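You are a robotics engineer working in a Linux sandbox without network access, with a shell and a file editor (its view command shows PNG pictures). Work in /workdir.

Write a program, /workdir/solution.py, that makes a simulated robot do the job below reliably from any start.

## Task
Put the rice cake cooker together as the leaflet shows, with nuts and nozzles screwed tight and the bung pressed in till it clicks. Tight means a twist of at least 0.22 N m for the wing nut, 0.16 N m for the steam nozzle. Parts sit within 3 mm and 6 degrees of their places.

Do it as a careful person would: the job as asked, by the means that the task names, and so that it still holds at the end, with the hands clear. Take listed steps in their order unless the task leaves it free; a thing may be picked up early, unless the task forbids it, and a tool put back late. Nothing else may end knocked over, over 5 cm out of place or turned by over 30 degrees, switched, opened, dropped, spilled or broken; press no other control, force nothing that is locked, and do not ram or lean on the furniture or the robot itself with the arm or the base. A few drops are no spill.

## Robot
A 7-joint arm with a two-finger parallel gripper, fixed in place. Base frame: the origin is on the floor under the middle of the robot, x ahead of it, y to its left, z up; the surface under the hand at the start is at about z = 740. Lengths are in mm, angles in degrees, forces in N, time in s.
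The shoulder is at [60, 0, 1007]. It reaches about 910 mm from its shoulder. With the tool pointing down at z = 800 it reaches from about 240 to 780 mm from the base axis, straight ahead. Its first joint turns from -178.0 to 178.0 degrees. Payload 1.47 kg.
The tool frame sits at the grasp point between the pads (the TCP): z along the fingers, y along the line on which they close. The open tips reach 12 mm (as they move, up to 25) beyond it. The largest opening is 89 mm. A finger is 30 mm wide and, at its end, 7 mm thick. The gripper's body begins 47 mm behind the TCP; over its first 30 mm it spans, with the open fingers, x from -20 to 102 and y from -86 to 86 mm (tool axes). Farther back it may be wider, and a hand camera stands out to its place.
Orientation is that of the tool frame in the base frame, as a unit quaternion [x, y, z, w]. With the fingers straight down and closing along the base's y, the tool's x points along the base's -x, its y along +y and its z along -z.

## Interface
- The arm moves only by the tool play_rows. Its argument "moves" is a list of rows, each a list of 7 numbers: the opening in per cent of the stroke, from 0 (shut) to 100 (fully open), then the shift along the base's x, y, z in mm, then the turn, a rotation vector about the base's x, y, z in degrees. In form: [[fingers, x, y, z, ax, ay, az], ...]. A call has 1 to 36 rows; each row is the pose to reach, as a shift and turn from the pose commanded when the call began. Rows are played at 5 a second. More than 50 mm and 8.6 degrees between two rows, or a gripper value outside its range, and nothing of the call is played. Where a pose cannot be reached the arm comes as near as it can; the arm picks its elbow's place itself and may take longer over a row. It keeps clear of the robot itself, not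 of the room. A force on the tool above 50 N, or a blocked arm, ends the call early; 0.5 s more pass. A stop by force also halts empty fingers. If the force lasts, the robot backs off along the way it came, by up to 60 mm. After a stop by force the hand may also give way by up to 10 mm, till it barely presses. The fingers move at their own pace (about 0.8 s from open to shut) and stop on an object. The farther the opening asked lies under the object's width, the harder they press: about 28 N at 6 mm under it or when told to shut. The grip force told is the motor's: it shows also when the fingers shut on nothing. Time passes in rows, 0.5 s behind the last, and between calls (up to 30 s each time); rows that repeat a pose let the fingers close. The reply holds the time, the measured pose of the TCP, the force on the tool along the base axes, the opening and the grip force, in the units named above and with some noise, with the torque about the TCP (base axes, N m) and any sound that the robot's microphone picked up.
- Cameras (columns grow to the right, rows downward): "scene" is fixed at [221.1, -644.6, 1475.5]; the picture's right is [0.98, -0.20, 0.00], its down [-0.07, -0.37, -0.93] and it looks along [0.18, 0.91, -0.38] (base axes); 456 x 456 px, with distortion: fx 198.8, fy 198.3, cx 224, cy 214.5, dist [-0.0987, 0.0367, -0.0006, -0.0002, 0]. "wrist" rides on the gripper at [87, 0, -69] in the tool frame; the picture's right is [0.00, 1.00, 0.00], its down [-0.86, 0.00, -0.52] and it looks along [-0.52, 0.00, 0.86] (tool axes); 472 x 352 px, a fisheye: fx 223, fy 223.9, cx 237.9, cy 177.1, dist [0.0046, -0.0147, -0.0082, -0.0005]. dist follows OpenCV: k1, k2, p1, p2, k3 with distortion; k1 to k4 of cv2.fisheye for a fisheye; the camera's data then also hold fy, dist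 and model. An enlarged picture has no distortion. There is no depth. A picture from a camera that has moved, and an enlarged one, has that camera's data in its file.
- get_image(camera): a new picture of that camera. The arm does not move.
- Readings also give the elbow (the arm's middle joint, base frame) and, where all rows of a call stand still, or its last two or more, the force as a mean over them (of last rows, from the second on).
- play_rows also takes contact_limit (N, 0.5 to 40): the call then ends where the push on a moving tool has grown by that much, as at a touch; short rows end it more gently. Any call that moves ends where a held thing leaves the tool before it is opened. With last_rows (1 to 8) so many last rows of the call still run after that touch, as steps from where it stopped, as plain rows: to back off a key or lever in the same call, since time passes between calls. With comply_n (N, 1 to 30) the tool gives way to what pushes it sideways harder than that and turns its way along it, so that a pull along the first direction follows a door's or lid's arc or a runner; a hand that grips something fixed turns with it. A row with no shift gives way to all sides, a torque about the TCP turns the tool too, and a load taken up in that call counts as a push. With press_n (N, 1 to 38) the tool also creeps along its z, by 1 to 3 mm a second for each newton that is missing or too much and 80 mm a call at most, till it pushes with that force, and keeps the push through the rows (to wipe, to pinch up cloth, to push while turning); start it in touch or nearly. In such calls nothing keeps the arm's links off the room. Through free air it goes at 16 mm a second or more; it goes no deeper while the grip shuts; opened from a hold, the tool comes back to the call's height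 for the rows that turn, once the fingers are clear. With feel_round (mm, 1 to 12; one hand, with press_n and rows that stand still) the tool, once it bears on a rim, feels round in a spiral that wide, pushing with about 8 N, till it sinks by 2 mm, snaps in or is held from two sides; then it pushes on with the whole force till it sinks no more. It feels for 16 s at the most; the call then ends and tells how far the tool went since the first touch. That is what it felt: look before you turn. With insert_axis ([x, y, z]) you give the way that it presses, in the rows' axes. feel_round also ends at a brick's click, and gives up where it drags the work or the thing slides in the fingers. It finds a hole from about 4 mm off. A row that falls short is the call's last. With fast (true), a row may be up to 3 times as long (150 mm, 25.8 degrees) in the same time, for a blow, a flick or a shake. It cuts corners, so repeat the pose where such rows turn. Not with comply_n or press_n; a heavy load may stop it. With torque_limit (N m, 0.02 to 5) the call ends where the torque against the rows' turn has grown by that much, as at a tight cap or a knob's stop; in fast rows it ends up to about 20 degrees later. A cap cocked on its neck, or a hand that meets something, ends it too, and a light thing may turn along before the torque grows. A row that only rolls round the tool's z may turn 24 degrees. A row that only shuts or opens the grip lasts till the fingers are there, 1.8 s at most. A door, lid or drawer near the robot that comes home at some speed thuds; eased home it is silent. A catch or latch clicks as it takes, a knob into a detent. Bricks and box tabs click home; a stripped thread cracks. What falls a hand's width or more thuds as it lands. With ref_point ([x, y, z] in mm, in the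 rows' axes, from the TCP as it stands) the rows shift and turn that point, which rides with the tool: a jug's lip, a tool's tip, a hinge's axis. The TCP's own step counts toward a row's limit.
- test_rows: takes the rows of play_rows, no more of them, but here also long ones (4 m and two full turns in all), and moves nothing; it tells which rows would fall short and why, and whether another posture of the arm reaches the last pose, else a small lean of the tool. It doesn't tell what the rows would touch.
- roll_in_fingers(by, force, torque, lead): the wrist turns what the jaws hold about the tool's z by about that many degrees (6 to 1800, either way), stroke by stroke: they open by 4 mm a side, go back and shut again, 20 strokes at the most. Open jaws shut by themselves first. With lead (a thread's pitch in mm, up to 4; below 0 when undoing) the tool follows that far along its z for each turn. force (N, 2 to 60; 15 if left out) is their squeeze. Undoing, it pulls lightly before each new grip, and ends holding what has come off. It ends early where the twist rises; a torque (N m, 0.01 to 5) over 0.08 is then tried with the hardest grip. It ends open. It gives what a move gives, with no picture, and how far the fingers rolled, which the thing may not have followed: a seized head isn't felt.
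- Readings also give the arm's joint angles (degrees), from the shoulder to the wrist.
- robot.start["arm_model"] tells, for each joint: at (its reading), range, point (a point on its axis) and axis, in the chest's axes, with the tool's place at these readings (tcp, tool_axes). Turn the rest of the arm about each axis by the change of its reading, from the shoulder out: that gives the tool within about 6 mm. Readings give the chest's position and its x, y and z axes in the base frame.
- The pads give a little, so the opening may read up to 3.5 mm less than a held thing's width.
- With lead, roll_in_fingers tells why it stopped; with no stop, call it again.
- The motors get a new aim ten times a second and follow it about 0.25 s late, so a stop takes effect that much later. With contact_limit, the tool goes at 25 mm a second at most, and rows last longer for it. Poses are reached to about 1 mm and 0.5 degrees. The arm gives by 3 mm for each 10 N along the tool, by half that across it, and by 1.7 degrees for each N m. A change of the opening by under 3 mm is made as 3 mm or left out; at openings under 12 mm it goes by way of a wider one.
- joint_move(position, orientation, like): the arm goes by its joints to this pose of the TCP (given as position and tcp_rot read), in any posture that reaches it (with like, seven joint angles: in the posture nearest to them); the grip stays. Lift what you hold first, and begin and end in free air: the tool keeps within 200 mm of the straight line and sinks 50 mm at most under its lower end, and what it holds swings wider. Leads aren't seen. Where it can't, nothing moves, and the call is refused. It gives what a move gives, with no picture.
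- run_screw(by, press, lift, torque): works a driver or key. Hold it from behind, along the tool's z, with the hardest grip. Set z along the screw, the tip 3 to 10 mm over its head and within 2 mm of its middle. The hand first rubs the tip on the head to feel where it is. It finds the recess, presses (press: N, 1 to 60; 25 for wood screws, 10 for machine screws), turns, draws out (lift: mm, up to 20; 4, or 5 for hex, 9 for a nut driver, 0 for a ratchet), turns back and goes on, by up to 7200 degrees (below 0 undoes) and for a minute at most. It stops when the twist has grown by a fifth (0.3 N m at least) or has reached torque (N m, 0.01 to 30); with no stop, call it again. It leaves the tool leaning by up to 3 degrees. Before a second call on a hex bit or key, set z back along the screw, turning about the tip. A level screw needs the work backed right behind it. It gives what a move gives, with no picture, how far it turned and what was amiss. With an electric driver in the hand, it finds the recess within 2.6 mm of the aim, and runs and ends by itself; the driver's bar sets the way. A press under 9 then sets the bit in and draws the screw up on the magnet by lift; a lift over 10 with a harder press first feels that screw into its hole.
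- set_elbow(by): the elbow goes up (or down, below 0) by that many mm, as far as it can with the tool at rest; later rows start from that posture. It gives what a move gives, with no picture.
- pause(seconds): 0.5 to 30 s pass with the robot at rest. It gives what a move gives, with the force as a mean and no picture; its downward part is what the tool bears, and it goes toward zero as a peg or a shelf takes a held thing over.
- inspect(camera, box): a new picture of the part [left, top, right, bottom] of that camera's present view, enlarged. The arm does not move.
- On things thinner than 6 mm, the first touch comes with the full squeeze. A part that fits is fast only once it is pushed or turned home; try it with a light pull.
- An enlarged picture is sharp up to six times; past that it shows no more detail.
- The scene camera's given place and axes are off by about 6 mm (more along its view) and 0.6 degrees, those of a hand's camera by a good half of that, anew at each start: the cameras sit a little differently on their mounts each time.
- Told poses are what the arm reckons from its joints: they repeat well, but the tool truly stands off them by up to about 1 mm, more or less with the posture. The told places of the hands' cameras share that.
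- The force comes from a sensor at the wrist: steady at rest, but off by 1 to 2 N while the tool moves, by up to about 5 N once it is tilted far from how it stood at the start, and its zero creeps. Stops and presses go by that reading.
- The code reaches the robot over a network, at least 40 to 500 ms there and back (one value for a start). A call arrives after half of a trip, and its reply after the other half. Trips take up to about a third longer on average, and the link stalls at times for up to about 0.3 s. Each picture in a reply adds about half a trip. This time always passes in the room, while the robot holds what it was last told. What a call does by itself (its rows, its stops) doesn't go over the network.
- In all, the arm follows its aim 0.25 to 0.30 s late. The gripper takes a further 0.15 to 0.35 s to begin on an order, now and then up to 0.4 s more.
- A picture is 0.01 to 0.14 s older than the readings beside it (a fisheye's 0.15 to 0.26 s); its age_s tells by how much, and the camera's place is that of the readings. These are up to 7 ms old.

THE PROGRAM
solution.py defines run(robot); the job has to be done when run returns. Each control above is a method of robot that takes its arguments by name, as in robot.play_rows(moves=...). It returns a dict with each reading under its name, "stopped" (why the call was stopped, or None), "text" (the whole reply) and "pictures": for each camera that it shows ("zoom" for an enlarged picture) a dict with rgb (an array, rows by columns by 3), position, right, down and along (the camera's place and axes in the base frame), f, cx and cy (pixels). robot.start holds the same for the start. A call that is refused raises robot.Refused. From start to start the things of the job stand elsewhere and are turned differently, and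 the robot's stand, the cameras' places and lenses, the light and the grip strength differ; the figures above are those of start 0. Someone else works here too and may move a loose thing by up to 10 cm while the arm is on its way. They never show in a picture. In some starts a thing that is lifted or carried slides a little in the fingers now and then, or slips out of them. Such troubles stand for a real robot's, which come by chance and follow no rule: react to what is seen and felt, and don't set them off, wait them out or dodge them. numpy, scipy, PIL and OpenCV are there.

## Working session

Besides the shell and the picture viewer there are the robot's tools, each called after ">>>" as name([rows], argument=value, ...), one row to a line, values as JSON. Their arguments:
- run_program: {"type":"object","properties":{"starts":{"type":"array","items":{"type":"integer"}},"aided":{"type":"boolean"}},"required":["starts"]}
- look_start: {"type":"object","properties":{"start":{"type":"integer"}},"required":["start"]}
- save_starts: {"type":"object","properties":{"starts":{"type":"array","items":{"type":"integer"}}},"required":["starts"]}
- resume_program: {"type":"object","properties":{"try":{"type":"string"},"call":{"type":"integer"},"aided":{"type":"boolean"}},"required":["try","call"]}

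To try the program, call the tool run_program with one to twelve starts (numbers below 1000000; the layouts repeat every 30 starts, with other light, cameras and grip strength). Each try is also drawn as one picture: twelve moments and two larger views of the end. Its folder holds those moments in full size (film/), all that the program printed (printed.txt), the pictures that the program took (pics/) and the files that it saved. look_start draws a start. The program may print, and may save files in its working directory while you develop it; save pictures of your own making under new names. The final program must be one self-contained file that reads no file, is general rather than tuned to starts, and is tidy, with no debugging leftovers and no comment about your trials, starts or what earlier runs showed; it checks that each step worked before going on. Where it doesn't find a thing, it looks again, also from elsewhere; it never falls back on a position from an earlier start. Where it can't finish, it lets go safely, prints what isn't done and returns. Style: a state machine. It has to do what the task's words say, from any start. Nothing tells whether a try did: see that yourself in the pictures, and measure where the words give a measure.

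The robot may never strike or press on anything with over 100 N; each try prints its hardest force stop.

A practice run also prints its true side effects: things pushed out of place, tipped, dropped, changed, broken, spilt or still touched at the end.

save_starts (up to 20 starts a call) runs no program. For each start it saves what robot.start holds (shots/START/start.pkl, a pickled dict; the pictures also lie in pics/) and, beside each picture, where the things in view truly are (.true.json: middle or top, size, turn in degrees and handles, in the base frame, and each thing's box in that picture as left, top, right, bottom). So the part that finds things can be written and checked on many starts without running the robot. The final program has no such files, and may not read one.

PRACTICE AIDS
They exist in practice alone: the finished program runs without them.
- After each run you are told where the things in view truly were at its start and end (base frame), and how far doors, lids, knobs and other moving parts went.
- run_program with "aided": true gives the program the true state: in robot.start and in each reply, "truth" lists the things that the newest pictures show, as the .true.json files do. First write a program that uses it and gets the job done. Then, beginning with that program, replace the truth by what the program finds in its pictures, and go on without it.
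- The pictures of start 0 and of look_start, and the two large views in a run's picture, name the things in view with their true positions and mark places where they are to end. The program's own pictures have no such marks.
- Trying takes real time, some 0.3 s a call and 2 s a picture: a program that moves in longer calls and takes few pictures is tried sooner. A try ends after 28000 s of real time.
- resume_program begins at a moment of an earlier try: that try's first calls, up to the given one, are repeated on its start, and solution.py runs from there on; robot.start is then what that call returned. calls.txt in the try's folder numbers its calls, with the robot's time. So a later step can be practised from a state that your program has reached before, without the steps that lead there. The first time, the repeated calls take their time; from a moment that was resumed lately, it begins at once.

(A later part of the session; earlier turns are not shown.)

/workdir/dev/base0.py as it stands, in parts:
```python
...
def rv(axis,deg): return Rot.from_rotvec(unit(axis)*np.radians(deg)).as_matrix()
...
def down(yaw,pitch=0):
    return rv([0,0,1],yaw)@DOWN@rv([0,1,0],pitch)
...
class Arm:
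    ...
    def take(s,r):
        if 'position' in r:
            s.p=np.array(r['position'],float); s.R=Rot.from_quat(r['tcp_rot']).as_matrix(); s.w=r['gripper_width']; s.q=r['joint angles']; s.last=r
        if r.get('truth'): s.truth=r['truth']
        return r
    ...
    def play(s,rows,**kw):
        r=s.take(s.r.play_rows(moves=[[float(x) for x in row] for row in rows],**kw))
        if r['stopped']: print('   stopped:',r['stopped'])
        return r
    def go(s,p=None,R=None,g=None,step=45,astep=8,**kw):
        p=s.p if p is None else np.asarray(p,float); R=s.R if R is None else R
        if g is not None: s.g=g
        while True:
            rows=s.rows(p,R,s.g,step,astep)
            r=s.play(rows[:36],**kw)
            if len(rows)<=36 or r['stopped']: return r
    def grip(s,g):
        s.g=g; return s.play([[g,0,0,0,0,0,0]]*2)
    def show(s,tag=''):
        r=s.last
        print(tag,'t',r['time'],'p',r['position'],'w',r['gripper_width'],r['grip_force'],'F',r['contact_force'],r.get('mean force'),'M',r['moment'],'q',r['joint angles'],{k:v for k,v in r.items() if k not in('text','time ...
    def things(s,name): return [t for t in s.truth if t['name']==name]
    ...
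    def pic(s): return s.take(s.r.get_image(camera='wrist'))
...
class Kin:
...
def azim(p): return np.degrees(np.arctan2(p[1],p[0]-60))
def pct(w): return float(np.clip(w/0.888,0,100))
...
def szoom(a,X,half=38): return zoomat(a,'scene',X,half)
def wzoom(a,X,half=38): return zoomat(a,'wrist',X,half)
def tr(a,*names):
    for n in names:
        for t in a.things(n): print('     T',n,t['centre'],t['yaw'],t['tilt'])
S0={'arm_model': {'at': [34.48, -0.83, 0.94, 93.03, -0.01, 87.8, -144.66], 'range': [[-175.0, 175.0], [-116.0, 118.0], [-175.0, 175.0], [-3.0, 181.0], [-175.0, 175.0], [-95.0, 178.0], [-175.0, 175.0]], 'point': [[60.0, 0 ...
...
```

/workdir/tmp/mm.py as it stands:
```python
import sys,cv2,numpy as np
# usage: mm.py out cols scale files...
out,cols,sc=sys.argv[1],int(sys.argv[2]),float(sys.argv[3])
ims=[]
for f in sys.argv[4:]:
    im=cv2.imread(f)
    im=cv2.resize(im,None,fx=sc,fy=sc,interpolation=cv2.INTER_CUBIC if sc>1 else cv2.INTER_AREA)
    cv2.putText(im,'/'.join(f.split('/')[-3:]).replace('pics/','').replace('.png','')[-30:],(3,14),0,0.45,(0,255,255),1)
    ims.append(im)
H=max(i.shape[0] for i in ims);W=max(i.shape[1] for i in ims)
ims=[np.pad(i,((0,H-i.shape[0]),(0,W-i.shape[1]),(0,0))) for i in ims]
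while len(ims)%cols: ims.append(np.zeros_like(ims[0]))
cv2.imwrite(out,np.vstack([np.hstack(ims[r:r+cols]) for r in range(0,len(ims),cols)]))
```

View /workdir/tmp/a.png

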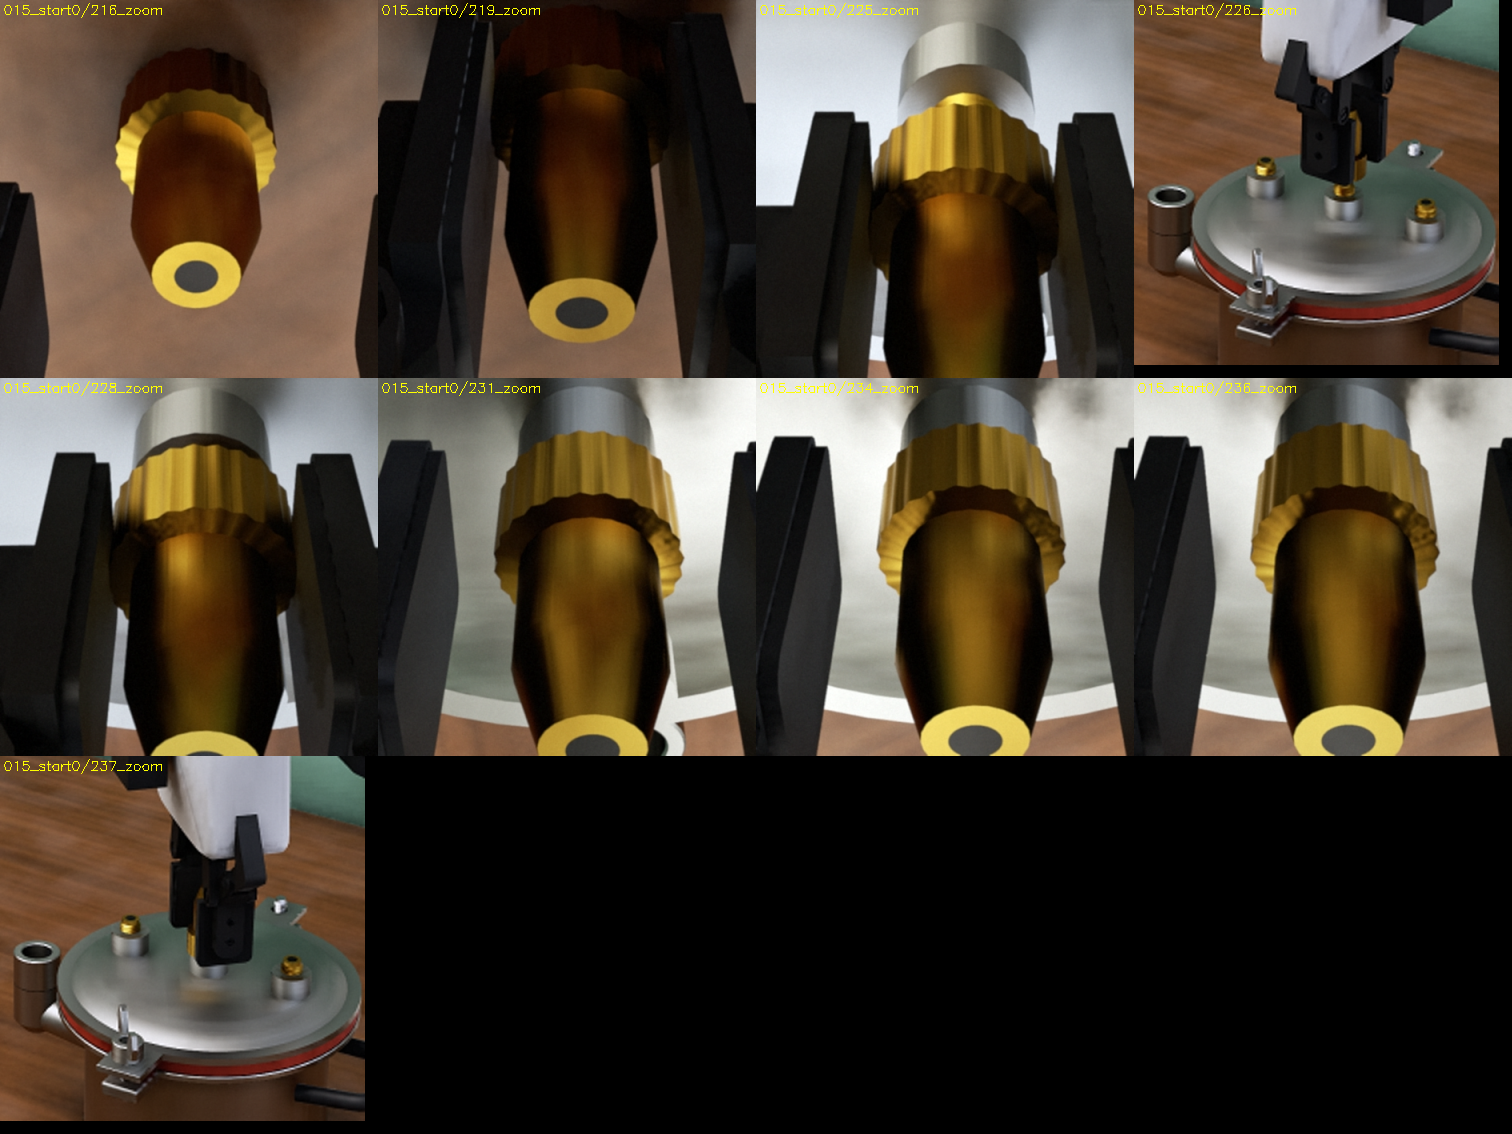

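```bash
cd /workdir && cat > dev/e12.py <<'E'
import time
def run(robot):
    a=Arm(robot); a.kin=Kin(S0); a.g=pct(39)
    print(robot.start['text'])
    D=np.array([532.45,438.0,0]); Da=-41.14
    def sh(tag): r=a.last; t=a.things('steam nozzle')[-1]; print(tag,r['time'],r['position'],r['gripper_width'],r['grip_force'],r.get('mean force') or r['contact_force'],r['moment'],round(np.degrees(np.arctan2(a.R[1,0],a.R[0,0])),1),t['centre'],t['yaw'],[(x['centre'],x['yaw']) for x in a.things('cooker lid')])
    a.grip(0); a.pic(); sh('grip')
    for k in range(8):
        r=a.play([[0,0,0,0,0,0,-2*(i+1)] for i in range(1)]+[[0,0,0,0,0,0,-2]]*2); sh('slow')
        if abs(r['moment'][2])>.3: break
    a.grip(pct(39)); a.go(a.p+[0,0,100])
    # bung
    N=np.array([605,265,0.]); R=down(azim(N)+180)
    a.g=pct(44); a.go(N+[0,0,1000],R); a.go(N+[0,0,810],R);a.go(N+[0,0,810],R); wzoom(a,N+[0,0,760],45); a.go(N+[0,0,780],R,contact_limit=4); a.grip(0); a.show('grip'); wzoom(a,N+[0,0,760],45)
    a.go(N+[0,0,1000]); tr(a,'filler bung')
    T=D+rv([0,0,1],Da)@[-112,0,0]; R=down(Da+180+90)
    a.go(T+[0,0,1000],R); a.go(T+[0,0,890],R); a.go(T+[0,0,886],R); wzoom(a,T+[0,0,845],45); tr(a,'filler bung','cooker drum'); szoom(a,T+[0,0,850],14)
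E
cat dev/base0.py dev/e12.py > solution.py; tail -3 runs/015_start0/calls.txt
```

```text
189 409.7 s roll_in_fingers
190 410.0 s inspect
191 410.6 s inspect
```

>>> resume_program(try="015_start0", call=190, aided=true)

```text
start 0: the program ran to its end; ended at 448 s after 25 calls; force stops 0; side effects: bumbong bung is still touched; picture: runs/016_start0/film.png
truly, at the start (base frame, mm): cooker drum middle [530.0, 440.0, 800.0], turned -41.0 degrees; splash plate middle [775.0, 261.0, 786.0], turned 54.0 degrees; sealing ring middle [655.0, 77.0, 744.0], turned 140.0 degrees; cooker lid middle [397.0, 722.0, 755.0], turned -58.0 degrees; bamboo tube middle [135.0, 515.0, 795.0], turned -98.0 degrees; bamboo tube middle [260.0, 526.0, 795.0], turned -170.0 degrees; bamboo tube middle [98.0, 600.0, 795.0], turned -29.0 degrees; wing nut middle [292.0, 427.0, 748.0], turned -16.0 degrees; wing nut middle [570.0, 175.0, 748.0], turned 125.0 degrees; steam nozzle middle [453.0, 283.0, 751.0], turned -125.0 degrees; steam nozzle middle [390.0, 335.0, 751.0], turned 158.0 degrees; steam nozzle middle [339.0, 382.0, 751.0], turned -58.0 degrees; filler bung middle [605.0, 265.0, 755.0], turned 169.0 degrees
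truly, at the end (base frame, mm): cooker drum middle [531.0, 440.0, 800.0], turned -41.0 degrees; sealing ring middle [533.0, 438.0, 844.0], turned -89.0 degrees; cooker lid middle [533.0, 437.0, 863.0], turned -41.0 degrees; bamboo tube middle [135.0, 515.0, 795.0], turned -98.0 degrees; bamboo tube middle [260.0, 526.0, 795.0], turned -170.0 degrees; bamboo tube middle [98.0, 600.0, 795.0], turned -29.0 degrees; wing nut middle [467.0, 362.0, 865.0], turned 87.0 degrees; steam nozzle middle [453.0, 283.0, 751.0], turned -125.0 degrees; steam nozzle middle [533.0, 437.0, 891.0], turned -38.0 degrees; filler bung middle [449.0, 511.0, 862.0], turned -167.0 degrees
4.76 times; it has an f, cx and cy of its own
grip 412.1 [532.3, 437.7, 900.0] 25.5 28.3 [0.14, 0.07, 0.49] [-0.03, -0.01, 0.0] 2.7 [533.0, 437.0, 891.0] -32.0 [([533.0, 437.0, 863.0], -41.0)]
slow 414.1 [532.2, 437.7, 900.0] 25.5 27.8 [-0.03, -0.29, 0.37] [0.04, -0.03, 0.18] 0.9 [533.0, 437.0, 891.0] -34.0 [([533.0, 437.0, 863.0], -41.0)]
slow 415.6 [532.2, 437.7, 899.9] 25.5 28.2 [0.16, -0.29, 0.23] [0.02, -0.02, 0.15] -0.9 [533.0, 437.0, 891.0] -34.0 [([533.0, 437.0, 863.0], -41.0)]
slow 417.2 [532.2, 437.7, 899.9] 26.1 28.0 [0.19, -0.41, 0.38] [0.03, 0.0, 0.17] -2.9 [533.0, 437.0, 891.0] -34.0 [([533.0, 437.0, 863.0], -41.0)]
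slow 418.8 [532.2, 437.7, 899.9] 26.1 28.2 [0.03, -0.3, 0.63] [0.03, 0.0, 0.19] -4.9 [533.0, 437.0, 891.0] -34.0 [([533.0, 437.0, 863.0], -41.0)]
slow 420.3 [532.3, 437.6, 899.9] 25.5 27.8 [0.0, 0.06, 0.62] [0.0, -0.02, 0.14] -6.9 [533.0, 437.0, 891.0] -34.0 [([533.0, 437.0, 863.0], -41.0)]
slow 421.8 [532.4, 437.6, 899.9] 25.5 27.8 [0.34, 0.17, 0.64] [0.02, -0.02, 0.15] -8.9 [533.0, 437.0, 891.0] -34.0 [([533.0, 437.0, 863.0], -41.0)]
slow 423.3 [532.5, 437.6, 899.9] 25.5 27.9 [0.33, -0.3, 0.7] [0.01, 0.0, 0.18] -11.0 [533.0, 437.0, 891.0] -36.0 [([533.0, 437.0, 863.0], -41.0)]
slow 424.8 [532.5, 437.6, 899.9] 25.5 27.9 [0.3, -0.36, 0.76] [0.0, -0.01, 0.22] -12.9 [533.0, 437.0, 891.0] -38.0 [([533.0, 437.0, 863.0], -41.0)]
grip t 439.5 p [604.7, 265.2, 779.6] w 25.5 27.5 F [0.0, -0.1, 0.5] [-0.02, -0.03, 0.64] M [0.01, -0.01, 0.0] q [23.7, 39.0, 2.7, 93.9, -2.4, 46.9, 1.7] {}
     T filler bung [606.0, 264.0, 974.0] 170.0 1
     T filler bung [449.0, 511.0, 862.0] -167.0 1
     T cooker drum [531.0, 440.0, 800.0] -41.0 0
```

```bash
cd /workdir && cat > dev/e13.py <<'E'
import time
def run(robot):
    a=Arm(robot); a.kin=Kin(S0); a.g=0
    D=np.array([532.45,438.0,0]); Da=-41.14
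    T=D+rv([0,0,1],Da)@[-112,0,0]; R=a.R
    a.go(T+[0,0,860],R,contact_limit=3); a.show('touch'); print(a.last['text']); wzoom(a,T+[0,0,845],45); tr(a,'filler bung','cooker drum')
    for k in range(14):
        r=a.play([[0,0,0,-1.5,0,0,0]]*3); a.show('push'); szoom(a,T+[0,0,850],14); tr(a,'filler bung','cooker drum')
        if abs(r['contact_force'][2])>38: break
    print(a.last['text'])
    a.grip(pct(44)); a.go(a.p+[0,0,60]); wzoom(a,T+[0,0,845],45); szoom(a,T+[0,0,850],14); tr(a,'filler bung','cooker drum')
E
cat dev/base0.py dev/e13.py > solution.py; tail -3 runs/016_start0/calls.txt; python3 tmp/mm.py tmp/a.png 4 0.8 runs/016_start0/pics/*zoom.png
```

```text
213 446.9 s play_rows
214 447.3 s inspect
215 447.8 s inspect
```

>>> resume_program(try="016_start0", call=214, aided=true)

```text
start 0: the program ran to its end; ended at 483 s after 34 calls; force stops 0; side effects: none; picture: runs/017_start0/film.png
truly, at the start (base frame, mm): cooker drum middle [530.0, 440.0, 800.0], turned -41.0 degrees; splash plate middle [775.0, 261.0, 786.0], turned 54.0 degrees; sealing ring middle [655.0, 77.0, 744.0], turned 140.0 degrees; cooker lid middle [397.0, 722.0, 755.0], turned -58.0 degrees; bamboo tube middle [135.0, 515.0, 795.0], turned -98.0 degrees; bamboo tube middle [260.0, 526.0, 795.0], turned -170.0 degrees; bamboo tube middle [98.0, 600.0, 795.0], turned -29.0 degrees; wing nut middle [292.0, 427.0, 748.0], turned -16.0 degrees; wing nut middle [570.0, 175.0, 748.0], turned 125.0 degrees; steam nozzle middle [453.0, 283.0, 751.0], turned -125.0 degrees; steam nozzle middle [390.0, 335.0, 751.0], turned 158.0 degrees; steam nozzle middle [339.0, 382.0, 751.0], turned -58.0 degrees; filler bung middle [605.0, 265.0, 755.0], turned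 169.0 degrees
truly, at the end (base frame, mm): cooker drum middle [531.0, 440.0, 800.0], turned -42.0 degrees; sealing ring middle [533.0, 438.0, 844.0], turned -90.0 degrees; cooker lid middle [533.0, 436.0, 863.0], turned -42.0 degrees; bamboo tube middle [135.0, 515.0, 795.0], turned -98.0 degrees; bamboo tube middle [260.0, 526.0, 795.0], turned -170.0 degrees; bamboo tube middle [98.0, 600.0, 795.0], turned -29.0 degrees; wing nut middle [466.0, 363.0, 865.0], turned 86.0 degrees; steam nozzle middle [453.0, 283.0, 751.0], turned -125.0 degrees; steam nozzle middle [533.0, 436.0, 891.0], turned -39.0 degrees; filler bung middle [450.0, 514.0, 848.0], turned -167.0 degrees
 {}
     T filler bung [449.0, 512.0, 848.0] -167.0 1
     T cooker drum [531.0, 440.0, 800.0] -41.0 0
push t 465.2 p [448.3, 512.4, 872.6] w 25.5 27.9 F [-2.8, -4.3, 11.6] [-2.74, -4.24, 11.55] M [-0.07, 0.09, -0.02] q [43.8, 39.8, 13.0, 77.1, -9.2, 64.1, 8.6] {}
     T filler bung [449.0, 512.0, 848.0] -167.0 1
     T cooker drum [531.0, 440.0, 800.0] -41.0 0
push t 467.2 p [448.3, 512.6, 872.5] w 25.5 27.8 F [-3.1, -4.7, 12.8] [-3.11, -4.72, 12.73] M [-0.1, 0.11, -0.02] q [43.8, 39.8, 13.0, 77.0, -9.3, 64.1, 8.6] {}
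     T filler bung [449.0, 512.0, 848.0] -167.0 1
     T cooker drum [531.0, 440.0, 800.0] -41.0 0
push t 469.2 p [448.4, 512.6, 872.3] w 25.5 27.5 F [-2.8, -4.0, 14.4] [-2.99, -4.01, 14.48] M [-0.07, 0.12, -0.01] q [43.7, 39.7, 13.0, 77.4, -9.2, 63.7, 8.6] {}
     T filler bung [449.0, 512.0, 848.0] -167.0 1
     T cooker drum [531.0, 440.0, 800.0] -41.0 0
push t 471.3 p [448.2, 512.7, 872.1] w 25.5 27.6 F [-3.1, -4.3, 15.7] [-3.32, -4.37, 15.83] M [-0.09, 0.13, -0.02] q [43.7, 39.7, 13.0, 77.4, -9.2, 63.7, 8.6] {}
     T filler bung [449.0, 512.0, 848.0] -167.0 1
     T cooker drum [531.0, 440.0, 800.0] -41.0 0
push t 473.3 p [448.4, 513.1, 871.8] w 25.5 27.8 F [-3.4, -4.2, 16.9] [-3.34, -4.34, 16.79] M [-0.1, 0.1, -0.03] q [43.8, 39.8, 13.0, 77.3, -9.3, 63.6, 8.6] {}
     T filler bung [449.0, 513.0, 848.0] -167.0 1
     T cooker drum [531.0, 440.0, 800.0] -42.0 0
push t 475.4 p [448.8, 513.8, 871.2] w 25.5 27.5 F [-2.1, -3.0, 16.7] [-2.5, -3.79, 17.47] M [-0.05, 0.06, -0.02] q [43.8, 39.8, 13.0, 77.5, -9.3, 63.2, 8.7] {}
     T filler bung [450.0, 513.0, 847.0] -167.0 3
     T cooker drum [531.0, 440.0, 800.0] -42.0 0
push t 477.4 p [449.1, 514.1, 870.9] w 25.5 27.7 F [-2.5, -4.1, 18.5] [-2.4, -3.95, 18.61] M [-0.06, 0.05, -0.01] q [43.7, 39.9, 13.0, 77.4, -9.2, 63.2, 8.6] {}
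     T filler bung [450.0, 513.0, 847.0] -167.0 4
     T cooker drum [531.0, 440.0, 800.0] -42.0 0
time: 477.4
position: [449.1, 514.1, 870.9]
tcp_rot: [0.909, 0.416, 0.004, -0.004]
contact_force: [-2.5, -4.1, 18.5]
mean force: [-2.4, -3.95, 18.61]
moment: [-0.06, 0.05, -0.01]
gripper_width: 25.5
grip_force: 27.7
joint angles: [43.7, 39.9, 13.0, 77.4, -9.2, 63.2, 8.6]
elbow: [216.1, 165.0, 1199.1]
joints allow a turn about the tool's z of: [180.0, -200.0]
chest position: [-0.2, -0.4, 1006.9]
chest axes: [[1.0, 0.0, 0.0003], [0.0, 1.0, 0.0004], [-0.0003, -0.0004, 1.0]]
     T filler bung [450.0, 514.0, 848.0] -167.0 7
     T cooker drum [531.0, 440.0, 800.0] -42.0 0
```

```bash
cd /workdir && cat runs/017_start0/printed.txt | grep -v -E '^(time|position|tcp_rot|contact|mean|moment|gripp|grip_|joint|elbow|chest)' | grep -v 'T cooker' | cut -c1-170; python3 tmp/mm.py tmp/a.png 5 0.7 runs/016_start0/pics/*zoom.png runs/017_start0/pics/*zoom.png
```

```text
   stopped: stopped in row 1: the force on the tool changed by as much as was asked; the commanded pose now lies on the row's line, as far along as the tool got
touch t 449.1 p [448.0, 511.9, 877.5] w 25.5 28.3 F [-0.1, -0.5, 1.4] None M [0.04, -0.01, 0.0] q [43.8, 39.4, 13.0, 76.8, -9.1, 64.8, 8.5] {'stopped in row 1': "the forc
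stopped in row 1: the force on the tool changed by as much as was asked; the commanded pose now lies on the row's line, as far along as the tool got
     T filler bung [449.0, 511.0, 853.0] -167.0 1
push t 451.1 p [448.0, 511.9, 877.3] w 25.5 28.4 F [-0.3, -0.6, 2.5] [-0.27, -0.56, 2.39] M [0.03, -0.02, -0.01] q [43.8, 39.4, 13.0, 76.9, -9.1, 64.7, 8.5] {}
     T filler bung [449.0, 511.0, 853.0] -167.0 1
push t 453.1 p [447.9, 511.9, 876.9] w 25.5 28.2 F [-0.7, -0.9, 4.5] [-0.48, -0.92, 4.36] M [0.0, 0.0, -0.01] q [43.8, 39.4, 13.0, 76.9, -9.2, 64.6, 8.5] {}
     T filler bung [449.0, 511.0, 853.0] -167.0 1
push t 455.1 p [448.0, 511.9, 876.4] w 25.5 28.1 F [-1.0, -1.6, 5.9] [-0.94, -1.56, 5.72] M [-0.02, 0.03, -0.01] q [43.8, 39.4, 13.0, 77.0, -9.2, 64.6, 8.5] {}
     T filler bung [449.0, 511.0, 852.0] -167.0 1
push t 457.1 p [448.1, 511.9, 876.1] w 25.5 27.6 F [-1.5, -2.4, 7.1] [-1.39, -2.23, 7.11] M [-0.02, 0.04, 0.0] q [43.8, 39.5, 13.0, 77.0, -9.2, 64.5, 8.5] {}
     T filler bung [449.0, 512.0, 852.0] -167.0 1
push t 459.1 p [448.1, 512.3, 875.4] w 25.5 28.0 F [-1.9, -3.1, 8.9] [-1.98, -3.08, 8.87] M [-0.06, 0.07, -0.01] q [43.8, 39.5, 13.0, 77.0, -9.2, 64.4, 8.6] {}
     T filler bung [449.0, 512.0, 851.0] -167.0 1
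push t 461.1 p [448.1, 512.4, 875.3] w 25.5 27.8 F [-2.3, -3.3, 10.0] [-2.3, -3.5, 9.87] M [-0.09, 0.07, -0.01] q [43.8, 39.6, 13.0, 77.0, -9.2, 64.4, 8.6] {}
     T filler bung [449.0, 512.0, 851.0] -167.0 1
push t 463.2 p [448.2, 512.3, 872.6] w 25.5 27.9 F [-2.2, -3.4, 9.7] [-2.24, -3.5, 9.66] M [-0.06, 0.08, -0.01] q [43.8, 39.8, 13.0, 77.1, -9.2, 64.1, 8.6] {}
     T filler bung [449.0, 512.0, 848.0] -167.0 1
push t 465.2 p [448.3, 512.4, 872.6] w 25.5 27.9 F [-2.8, -4.3, 11.6] [-2.74, -4.24, 11.55] M [-0.07, 0.09, -0.02] q [43.8, 39.8, 13.0, 77.1, -9.2, 64.1, 8.6] {}
     T filler bung [449.0, 512.0, 848.0] -167.0 1
push t 467.2 p [448.3, 512.6, 872.5] w 25.5 27.8 F [-3.1, -4.7, 12.8] [-3.11, -4.72, 12.73] M [-0.1, 0.11, -0.02] q [43.8, 39.8, 13.0, 77.0, -9.3, 64.1, 8.6] {}
     T filler bung [449.0, 512.0, 848.0] -167.0 1
push t 469.2 p [448.4, 512.6, 872.3] w 25.5 27.5 F [-2.8, -4.0, 14.4] [-2.99, -4.01, 14.48] M [-0.07, 0.12, -0.01] q [43.7, 39.7, 13.0, 77.4, -9.2, 63.7, 8.6] {}
     T filler bung [449.0, 512.0, 848.0] -167.0 1
push t 471.3 p [448.2, 512.7, 872.1] w 25.5 27.6 F [-3.1, -4.3, 15.7] [-3.32, -4.37, 15.83] M [-0.09, 0.13, -0.02] q [43.7, 39.7, 13.0, 77.4, -9.2, 63.7, 8.6] {}
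     T filler bung [449.0, 512.0, 848.0] -167.0 1
push t 473.3 p [448.4, 513.1, 871.8] w 25.5 27.8 F [-3.4, -4.2, 16.9] [-3.34, -4.34, 16.79] M [-0.1, 0.1, -0.03] q [43.8, 39.8, 13.0, 77.3, -9.3, 63.6, 8.6] {}
     T filler bung [449.0, 513.0, 848.0] -167.0 1
push t 475.4 p [448.8, 513.8, 871.2] w 25.5 27.5 F [-2.1, -3.0, 16.7] [-2.5, -3.79, 17.47] M [-0.05, 0.06, -0.02] q [43.8, 39.8, 13.0, 77.5, -9.3, 63.2, 8.7] {}
     T filler bung [450.0, 513.0, 847.0] -167.0 3
push t 477.4 p [449.1, 514.1, 870.9] w 25.5 27.7 F [-2.5, -4.1, 18.5] [-2.4, -3.95, 18.61] M [-0.06, 0.05, -0.01] q [43.7, 39.9, 13.0, 77.4, -9.2, 63.2, 8.6] {}
     T filler bung [450.0, 513.0, 847.0] -167.0 4
     T filler bung [450.0, 514.0, 848.0] -167.0 7
```

View /workdir/tmp/a.png

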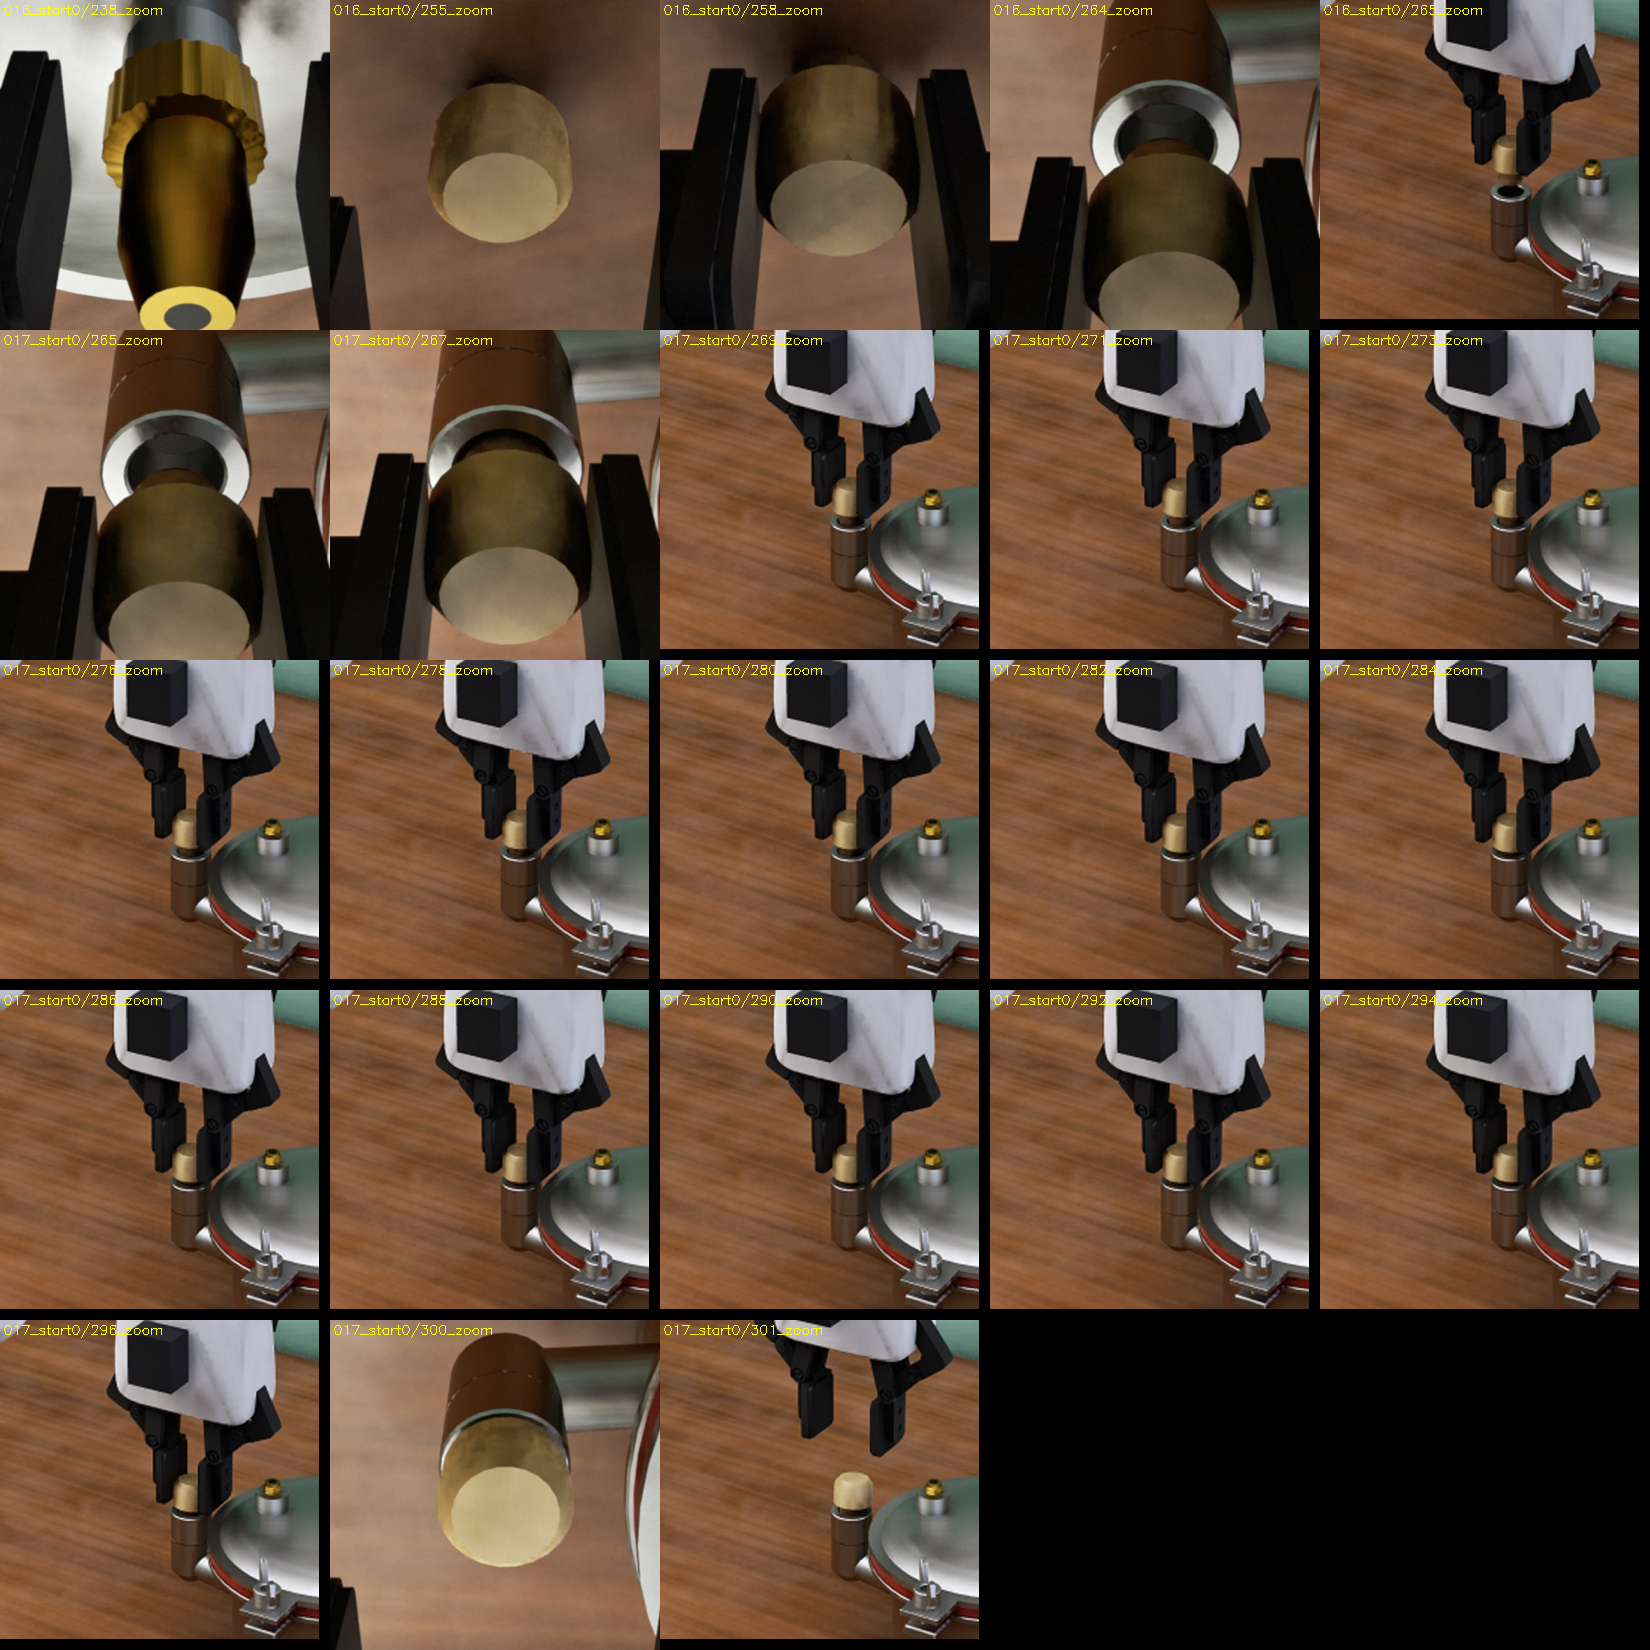

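```bash
cd /workdir && cat > dev/e14.py <<'E'
import time
def run(robot):
    a=Arm(robot); a.kin=Kin(S0); a.g=0
    D=np.array([532.9,438.0,0]); Da=-41.14
    T=D+rv([0,0,1],Da)@[-112,0,0]; 
    a.go(a.p+[0,0,60]); R=down(Da+180); a.go(R=R)
    a.go(T+[0,0,890],R); a.go(T+[0,0,884],R); wzoom(a,T+[0,0,845],45)
    a.go(T+[0,0,860],R,contact_limit=3); a.show('touch'); wzoom(a,T+[0,0,845],45); tr(a,'filler bung','cooker drum')
    for f in (8,14,20,26,32,38):
        r=a.play([[0,0,0,0,0,0,0]]*8,press_n=f,comply_n=2); a.show('push'); szoom(a,T+[0,0,800],18); tr(a,'filler bung','cooker drum')
        if 'click' in r['text']: break
    print(r['text'])
    a.play([[0,0,0,0,0,0,0]]*8,press_n=2); a.show('ease')
    a.grip(pct(44)); a.go(a.p+[0,0,60]); wzoom(a,T+[0,0,845],45); szoom(a,T+[0,0,850],14); tr(a,'filler bung','cooker drum')
E
cat dev/base0.py dev/e14.py > solution.py
```

```text
(no output)
```

>>> resume_program(try="016_start0", call=214, aided=true)

```text
start 0: the program ran to its end; ended at 482 s after 24 calls; force stops 0; side effects: none; picture: runs/018_start0/film.png
truly, at the start (base frame, mm): cooker drum middle [530.0, 440.0, 800.0], turned -41.0 degrees; splash plate middle [775.0, 261.0, 786.0], turned 54.0 degrees; sealing ring middle [655.0, 77.0, 744.0], turned 140.0 degrees; cooker lid middle [397.0, 722.0, 755.0], turned -58.0 degrees; bamboo tube middle [135.0, 515.0, 795.0], turned -98.0 degrees; bamboo tube middle [260.0, 526.0, 795.0], turned -170.0 degrees; bamboo tube middle [98.0, 600.0, 795.0], turned -29.0 degrees; wing nut middle [292.0, 427.0, 748.0], turned -16.0 degrees; wing nut middle [570.0, 175.0, 748.0], turned 125.0 degrees; steam nozzle middle [453.0, 283.0, 751.0], turned -125.0 degrees; steam nozzle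 middle [390.0, 335.0, 751.0], turned 158.0 degrees; steam nozzle middle [339.0, 382.0, 751.0], turned -58.0 degrees; filler bung middle [605.0, 265.0, 755.0], turned 169.0 degrees
truly, at the end (base frame, mm): cooker drum middle [531.0, 446.0, 800.0], turned -35.0 degrees; sealing ring middle [534.0, 445.0, 844.0], turned -82.0 degrees; cooker lid middle [533.0, 443.0, 863.0], turned -35.0 degrees; bamboo tube middle [135.0, 515.0, 795.0], turned -98.0 degrees; bamboo tube middle [260.0, 526.0, 795.0], turned -170.0 degrees; bamboo tube middle [98.0, 600.0, 795.0], turned -29.0 degrees; wing nut middle [476.0, 362.0, 865.0], turned 93.0 degrees; steam nozzle middle [453.0, 283.0, 751.0], turned -125.0 degrees; steam nozzle middle [390.0, 335.0, 751.0], turned 158.0 degrees; steam nozzle middle [533.0, 443.0, 891.0], turned -32.0 degrees; filler bung middle [441.0, 508.0, 843.0], turned 105.0 degrees
nged by as much as was asked; the commanded pose now lies on the row's line, as far along as the tool got"}
     T filler bung [450.0, 512.0, 854.0] 103.0 1
     T cooker drum [531.0, 440.0, 800.0] -41.0 0
push t 459.6 p [448.3, 512.3, 875.7] w 25.5 28.4 F [-1.9, -1.3, 7.9] [-1.85, -1.48, 6.19] M [0.0, 0.04, 0.0] q [55.3, 38.8, -3.6, 77.2, 2.8, 63.9, 92.4] {}
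     T filler bung [449.0, 512.0, 851.0] 103.0 1
     T cooker drum [531.0, 440.0, 800.0] -41.0 0
push t 462.6 p [448.2, 512.0, 872.3] w 25.5 27.9 F [-2.3, -2.6, 13.9] [-2.4, -2.38, 11.67] M [-0.03, 0.04, -0.01] q [55.3, 38.7, -3.6, 78.1, 2.7, 62.8, 92.4] {}
     T filler bung [449.0, 512.0, 848.0] 103.0 1
     T cooker drum [531.0, 440.0, 800.0] -41.0 0
push t 465.6 p [448.2, 512.1, 871.3] w 25.5 27.6 F [-1.6, -1.9, 19.8] [-1.85, -2.07, 18.14] M [-0.03, 0.04, -0.01] q [55.4, 38.3, -3.6, 79.1, 2.8, 61.7, 92.4] {}
     T filler bung [449.0, 512.0, 847.0] 103.0 2
     T cooker drum [531.0, 440.0, 800.0] -41.0 0
push t 468.6 p [447.8, 512.7, 864.4] w 25.5 27.6 F [-1.7, -2.5, 26.4] [-1.49, -1.77, 22.21] M [-0.23, 0.14, -0.02] q [55.5, 38.8, -3.7, 79.4, 2.6, 60.9, 92.6] {'heard': 'snap'}
     T filler bung [449.0, 512.0, 843.0] 103.0 1
     T cooker drum [531.0, 440.0, 800.0] -42.0 0
push t 471.6 p [446.3, 513.8, 863.5] w 25.5 27.8 F [-2.6, -0.7, 31.0] [-2.2, -1.52, 30.31] M [-0.29, 0.15, -0.09] q [55.9, 38.9, -3.8, 79.3, 2.3, 60.9, 93.0] {}
     T filler bung [447.0, 514.0, 842.0] 103.0 1
     T cooker drum [530.0, 441.0, 801.0] -42.0 1
push t 474.6 p [437.9, 518.7, 858.8] w 25.5 27.5 F [-5.8, 3.3, 34.0] [-4.88, 0.96, 34.86] M [-0.06, 0.01, -0.07] q [56.3, 38.6, -3.4, 80.8, 2.5, 59.2, 93.3] {}
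     T filler bung [439.0, 519.0, 837.0] 103.0 6
     T cooker drum [524.0, 444.0, 807.0] -42.0 7
time: 474.6
position: [437.9, 518.7, 858.8]
tcp_rot: [0.937, -0.349, 0.003, -0.013]
contact_force: [-5.8, 3.3, 34.0]
mean force: [-4.88, 0.96, 34.86]
moment: [-0.06, 0.01, -0.07]
gripper_width: 25.5
grip_force: 27.5
joint angles: [56.3, 38.6, -3.4, 80.8, 2.5, 59.2, 93.3]
elbow: [187.0, 184.9, 1203.2]
joints allow a turn about the tool's z of: [100.0, -290.0]
chest position: [-0.6, -0.3, 1007.1]
chest axes: [[1.0, 0.0, 0.0006], [0.0, 1.0, 0.0005], [-0.0006, -0.0005, 1.0]]
ease t 477.6 p [440.4, 508.6, 864.7] w 25.5 28.1 F [4.0, 2.4, 3.0] [3.4, 3.36, 11.18] M [0.14, -0.16, 0.09] q [56.0, 37.8, -3.7, 80.6, 2.2, 61.6, 93.0] {}
     T filler bung [441.0, 508.0, 843.0] 105.0 2
     T cooker drum [531.0, 446.0, 800.0] -35.0 0
```

```bash
cd /workdir && cat runs/018_start0/printed.txt | grep -v -E '^(time|position|tcp_rot|contact|mean|moment|gripp|grip_|joint|elbow|chest)' | cut -c1-370; python3 tmp/mm.py tmp/a.png 5 0.7 runs/018_start0/pics/*zoom.png
```

```text
   stopped: stopped in row 1: the force on the tool changed by as much as was asked; the commanded pose now lies on the row's line, as far along as the tool got
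touch t 456.6 p [448.6, 512.3, 877.9] w 25.5 27.9 F [-0.6, -0.1, 0.9] None M [0.01, -0.04, -0.01] q [55.3, 38.9, -3.7, 76.6, 2.8, 64.7, 92.4] {'stopped in row 1': "the force on the tool changed by as much as was asked; the commanded pose now lies on the row's line, as far along as the tool got"}
     T filler bung [450.0, 512.0, 854.0] 103.0 1
     T cooker drum [531.0, 440.0, 800.0] -41.0 0
push t 459.6 p [448.3, 512.3, 875.7] w 25.5 28.4 F [-1.9, -1.3, 7.9] [-1.85, -1.48, 6.19] M [0.0, 0.04, 0.0] q [55.3, 38.8, -3.6, 77.2, 2.8, 63.9, 92.4] {}
     T filler bung [449.0, 512.0, 851.0] 103.0 1
     T cooker drum [531.0, 440.0, 800.0] -41.0 0
push t 462.6 p [448.2, 512.0, 872.3] w 25.5 27.9 F [-2.3, -2.6, 13.9] [-2.4, -2.38, 11.67] M [-0.03, 0.04, -0.01] q [55.3, 38.7, -3.6, 78.1, 2.7, 62.8, 92.4] {}
     T filler bung [449.0, 512.0, 848.0] 103.0 1
     T cooker drum [531.0, 440.0, 800.0] -41.0 0
push t 465.6 p [448.2, 512.1, 871.3] w 25.5 27.6 F [-1.6, -1.9, 19.8] [-1.85, -2.07, 18.14] M [-0.03, 0.04, -0.01] q [55.4, 38.3, -3.6, 79.1, 2.8, 61.7, 92.4] {}
     T filler bung [449.0, 512.0, 847.0] 103.0 2
     T cooker drum [531.0, 440.0, 800.0] -41.0 0
push t 468.6 p [447.8, 512.7, 864.4] w 25.5 27.6 F [-1.7, -2.5, 26.4] [-1.49, -1.77, 22.21] M [-0.23, 0.14, -0.02] q [55.5, 38.8, -3.7, 79.4, 2.6, 60.9, 92.6] {'heard': 'snap'}
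     T filler bung [449.0, 512.0, 843.0] 103.0 1
     T cooker drum [531.0, 440.0, 800.0] -42.0 0
push t 471.6 p [446.3, 513.8, 863.5] w 25.5 27.8 F [-2.6, -0.7, 31.0] [-2.2, -1.52, 30.31] M [-0.29, 0.15, -0.09] q [55.9, 38.9, -3.8, 79.3, 2.3, 60.9, 93.0] {}
     T filler bung [447.0, 514.0, 842.0] 103.0 1
     T cooker drum [530.0, 441.0, 801.0] -42.0 1
push t 474.6 p [437.9, 518.7, 858.8] w 25.5 27.5 F [-5.8, 3.3, 34.0] [-4.88, 0.96, 34.86] M [-0.06, 0.01, -0.07] q [56.3, 38.6, -3.4, 80.8, 2.5, 59.2, 93.3] {}
     T filler bung [439.0, 519.0, 837.0] 103.0 6
     T cooker drum [524.0, 444.0, 807.0] -42.0 7
ease t 477.6 p [440.4, 508.6, 864.7] w 25.5 28.1 F [4.0, 2.4, 3.0] [3.4, 3.36, 11.18] M [0.14, -0.16, 0.09] q [56.0, 37.8, -3.7, 80.6, 2.2, 61.6, 93.0] {}
     T filler bung [441.0, 508.0, 843.0] 105.0 2
     T cooker drum [531.0, 446.0, 800.0] -35.0 0
```

```bash
cd /workdir
cat > dev/e15.py <<'E'
import time
def run(robot):
    a=Arm(robot); a.kin=Kin(S0); a.g=pct(39)
    def sh(tag): r=a.last; t=a.things('steam nozzle')[-1]; print(tag,r['time'],r['position'],r['gripper_width'],r['grip_force'],r.get('mean force') or r['contact_force'],r['moment'],round(np.degrees(np.arctan2(a.R[1,0],a.R[0,0])),1),t['centre'],t['yaw'],[(x['centre'],x['yaw']) for x in a.things('cooker lid')])
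    r=a.take(robot.roll_in_fingers(by=720,force=60,torque=0.25,lead=1.5)); print({k:v for k,v in r.items() if k not in('pictures','truth','text')}); print(r['text'][-500:]); a.pic(); sh('roll')
    a.grip(0); a.pic(); sh('grip')
    for k in range(4):
        r=a.play([[0,0,0,0,0,0,-1*(i+1)] for i in range(20)],torque_limit=.2); sh('lim')
    for k in range(24):
        r=a.play([[0,0,0,0,0,0,-2*(i+1)] for i in range(1)]); sh('slow')
        if abs(r['moment'][2])>.4: break
E
cat dev/base0.py dev/e15.py > solution.py; grep roll runs/015_start0/calls.txt
```

```text
185 357.1 s roll_in_fingers
187 396.5 s roll_in_fingers
189 409.7 s roll_in_fingers
```

>>> resume_program(try="015_start0", call=185, aided=true)

```text
start 0: the program ran to its end; ended at 434 s after 32 calls; force stops 0; side effects: bumbong nozzle2 is still touched; picture: runs/019_start0/film.png
truly, at the start (base frame, mm): cooker drum middle [530.0, 440.0, 800.0], turned -41.0 degrees; splash plate middle [775.0, 261.0, 786.0], turned 54.0 degrees; sealing ring middle [655.0, 77.0, 744.0], turned 140.0 degrees; cooker lid middle [397.0, 722.0, 755.0], turned -58.0 degrees; bamboo tube middle [135.0, 515.0, 795.0], turned -98.0 degrees; bamboo tube middle [260.0, 526.0, 795.0], turned -170.0 degrees; bamboo tube middle [98.0, 600.0, 795.0], turned -29.0 degrees; wing nut middle [292.0, 427.0, 748.0], turned -16.0 degrees; wing nut middle [570.0, 175.0, 748.0], turned 125.0 degrees; steam nozzle middle [453.0, 283.0, 751.0], turned -125.0 degrees; steam nozzle middle [390.0, 335.0, 751.0], turned 158.0 degrees; steam nozzle middle [339.0, 382.0, 751.0], turned -58.0 degrees; filler bung middle [605.0, 265.0, 755.0], turned 169.0 degrees
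truly, at the end (base frame, mm): cooker drum middle [531.0, 441.0, 800.0], turned -46.0 degrees; cooker lid middle [533.0, 438.0, 863.0], turned -47.0 degrees; bamboo tube middle [135.0, 515.0, 795.0], turned -98.0 degrees; bamboo tube middle [260.0, 526.0, 795.0], turned -170.0 degrees; bamboo tube middle [98.0, 600.0, 795.0], turned -29.0 degrees; wing nut middle [460.0, 370.0, 865.0], turned 82.0 degrees; steam nozzle middle [453.0, 283.0, 751.0], turned -125.0 degrees; steam nozzle middle [390.0, 335.0, 751.0], turned 158.0 degrees; steam nozzle middle [533.0, 438.0, 891.0], turned -55.0 degrees; filler bung middle [605.0, 265.0, 755.0], turned 169.0 degrees; cooker leaflet middle [915.0, 468.0, 873.0], turned -44.0 degrees
532.4, 438.1, 899.5] 25.2 28.1 [-0.1, -0.1, 0.7] [-0.01, -0.01, 0.39] -41.5 [532.0, 438.0, 891.0] -54.0 [([532.0, 438.0, 863.0], -47.0)]
slow 416.9 [532.4, 438.1, 899.5] 25.5 27.8 [0.1, -0.3, 0.5] [0.01, -0.02, 0.37] -43.4 [532.0, 438.0, 891.0] -54.0 [([532.0, 438.0, 863.0], -47.0)]
slow 418.0 [532.3, 438.2, 899.5] 25.5 27.7 [0.0, -0.1, 0.6] [-0.03, -0.02, 0.35] -45.4 [532.0, 438.0, 891.0] -54.0 [([532.0, 438.0, 863.0], -47.0)]
slow 419.1 [532.2, 438.2, 899.5] 25.5 27.8 [-0.1, -0.3, 0.2] [0.01, -0.03, 0.3] -47.4 [532.0, 438.0, 891.0] -54.0 [([532.0, 438.0, 863.0], -47.0)]
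slow 420.2 [532.5, 437.9, 899.4] 26.1 28.1 [-2.1, -1.0, 0.8] [-0.01, 0.05, 0.29] -49.4 [532.0, 438.0, 891.0] -54.0 [([532.0, 438.0, 863.0], -47.0)]
slow 421.4 [532.6, 437.2, 899.4] 26.1 27.9 [-0.4, -1.0, 0.7] [0.02, -0.01, 0.26] -51.7 [532.0, 438.0, 891.0] -54.0 [([532.0, 438.0, 863.0], -47.0)]
slow 422.4 [532.3, 437.5, 899.4] 26.1 28.3 [-1.4, -2.5, 1.2] [-0.01, -0.01, 0.25] -53.6 [532.0, 438.0, 891.0] -54.0 [([532.0, 438.0, 863.0], -47.0)]
slow 423.5 [532.1, 437.9, 899.5] 26.1 26.7 [-0.1, -0.3, 0.5] [-0.02, 0.01, 0.21] -55.5 [532.0, 438.0, 891.0] -54.0 [([532.0, 438.0, 863.0], -47.0)]
slow 424.7 [532.2, 437.7, 899.5] 26.1 27.2 [-0.1, -0.5, 0.9] [0.04, 0.01, 0.2] -57.8 [532.0, 438.0, 891.0] -55.0 [([532.0, 438.0, 863.0], -47.0)]
slow 425.8 [532.2, 437.6, 899.5] 25.5 27.8 [-0.2, -0.5, 0.5] [0.03, -0.01, 0.16] -59.7 [532.0, 438.0, 891.0] -55.0 [([532.0, 438.0, 863.0], -47.0)]
slow 426.9 [532.0, 437.9, 899.5] 25.5 27.7 [-1.7, -2.0, 1.3] [-0.02, 0.01, 0.14] -61.6 [532.0, 438.0, 891.0] -55.0 [([532.0, 438.0, 863.0], -47.0)]
slow 427.9 [532.3, 437.6, 899.5] 25.5 28.1 [-2.2, -1.5, 1.2] [-0.01, 0.05, 0.12] -63.8 [532.0, 438.0, 891.0] -54.0 [([532.0, 438.0, 863.0], -47.0)]
slow 429.0 [532.0, 437.9, 899.4] 25.5 28.1 [-2.0, -2.6, 1.1] [-0.04, 0.02, 0.06] -65.8 [532.0, 438.0, 891.0] -54.0 [([532.0, 438.0, 863.0], -47.0)]
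slow 430.1 [532.0, 437.7, 899.4] 25.2 28.3 [-2.1, -2.8, 1.3] [-0.06, 0.01, 0.1] -67.8 [532.0, 438.0, 891.0] -54.0 [([532.0, 438.0, 863.0], -47.0)]
slow 431.3 [531.9, 438.0, 899.4] 25.2 28.1 [-2.5, -1.1, 0.6] [0.02, -0.02, 0.12] -69.8 [532.0, 438.0, 891.0] -54.0 [([532.0, 438.0, 863.0], -47.0)]
slow 432.4 [532.1, 437.7, 899.4] 25.2 27.7 [-2.7, -1.2, 1.0] [-0.03, 0.02, 0.2] -71.5 [532.0, 438.0, 891.0] -55.0 [([532.0, 438.0, 863.0], -47.0)]
slow 433.5 [532.4, 438.0, 899.4] 25.2 28.1 [-2.9, -2.2, 1.0] [0.02, -0.09, 0.22] -73.6 [533.0, 438.0, 891.0] -55.0 [([533.0, 438.0, 863.0], -47.0)]
```

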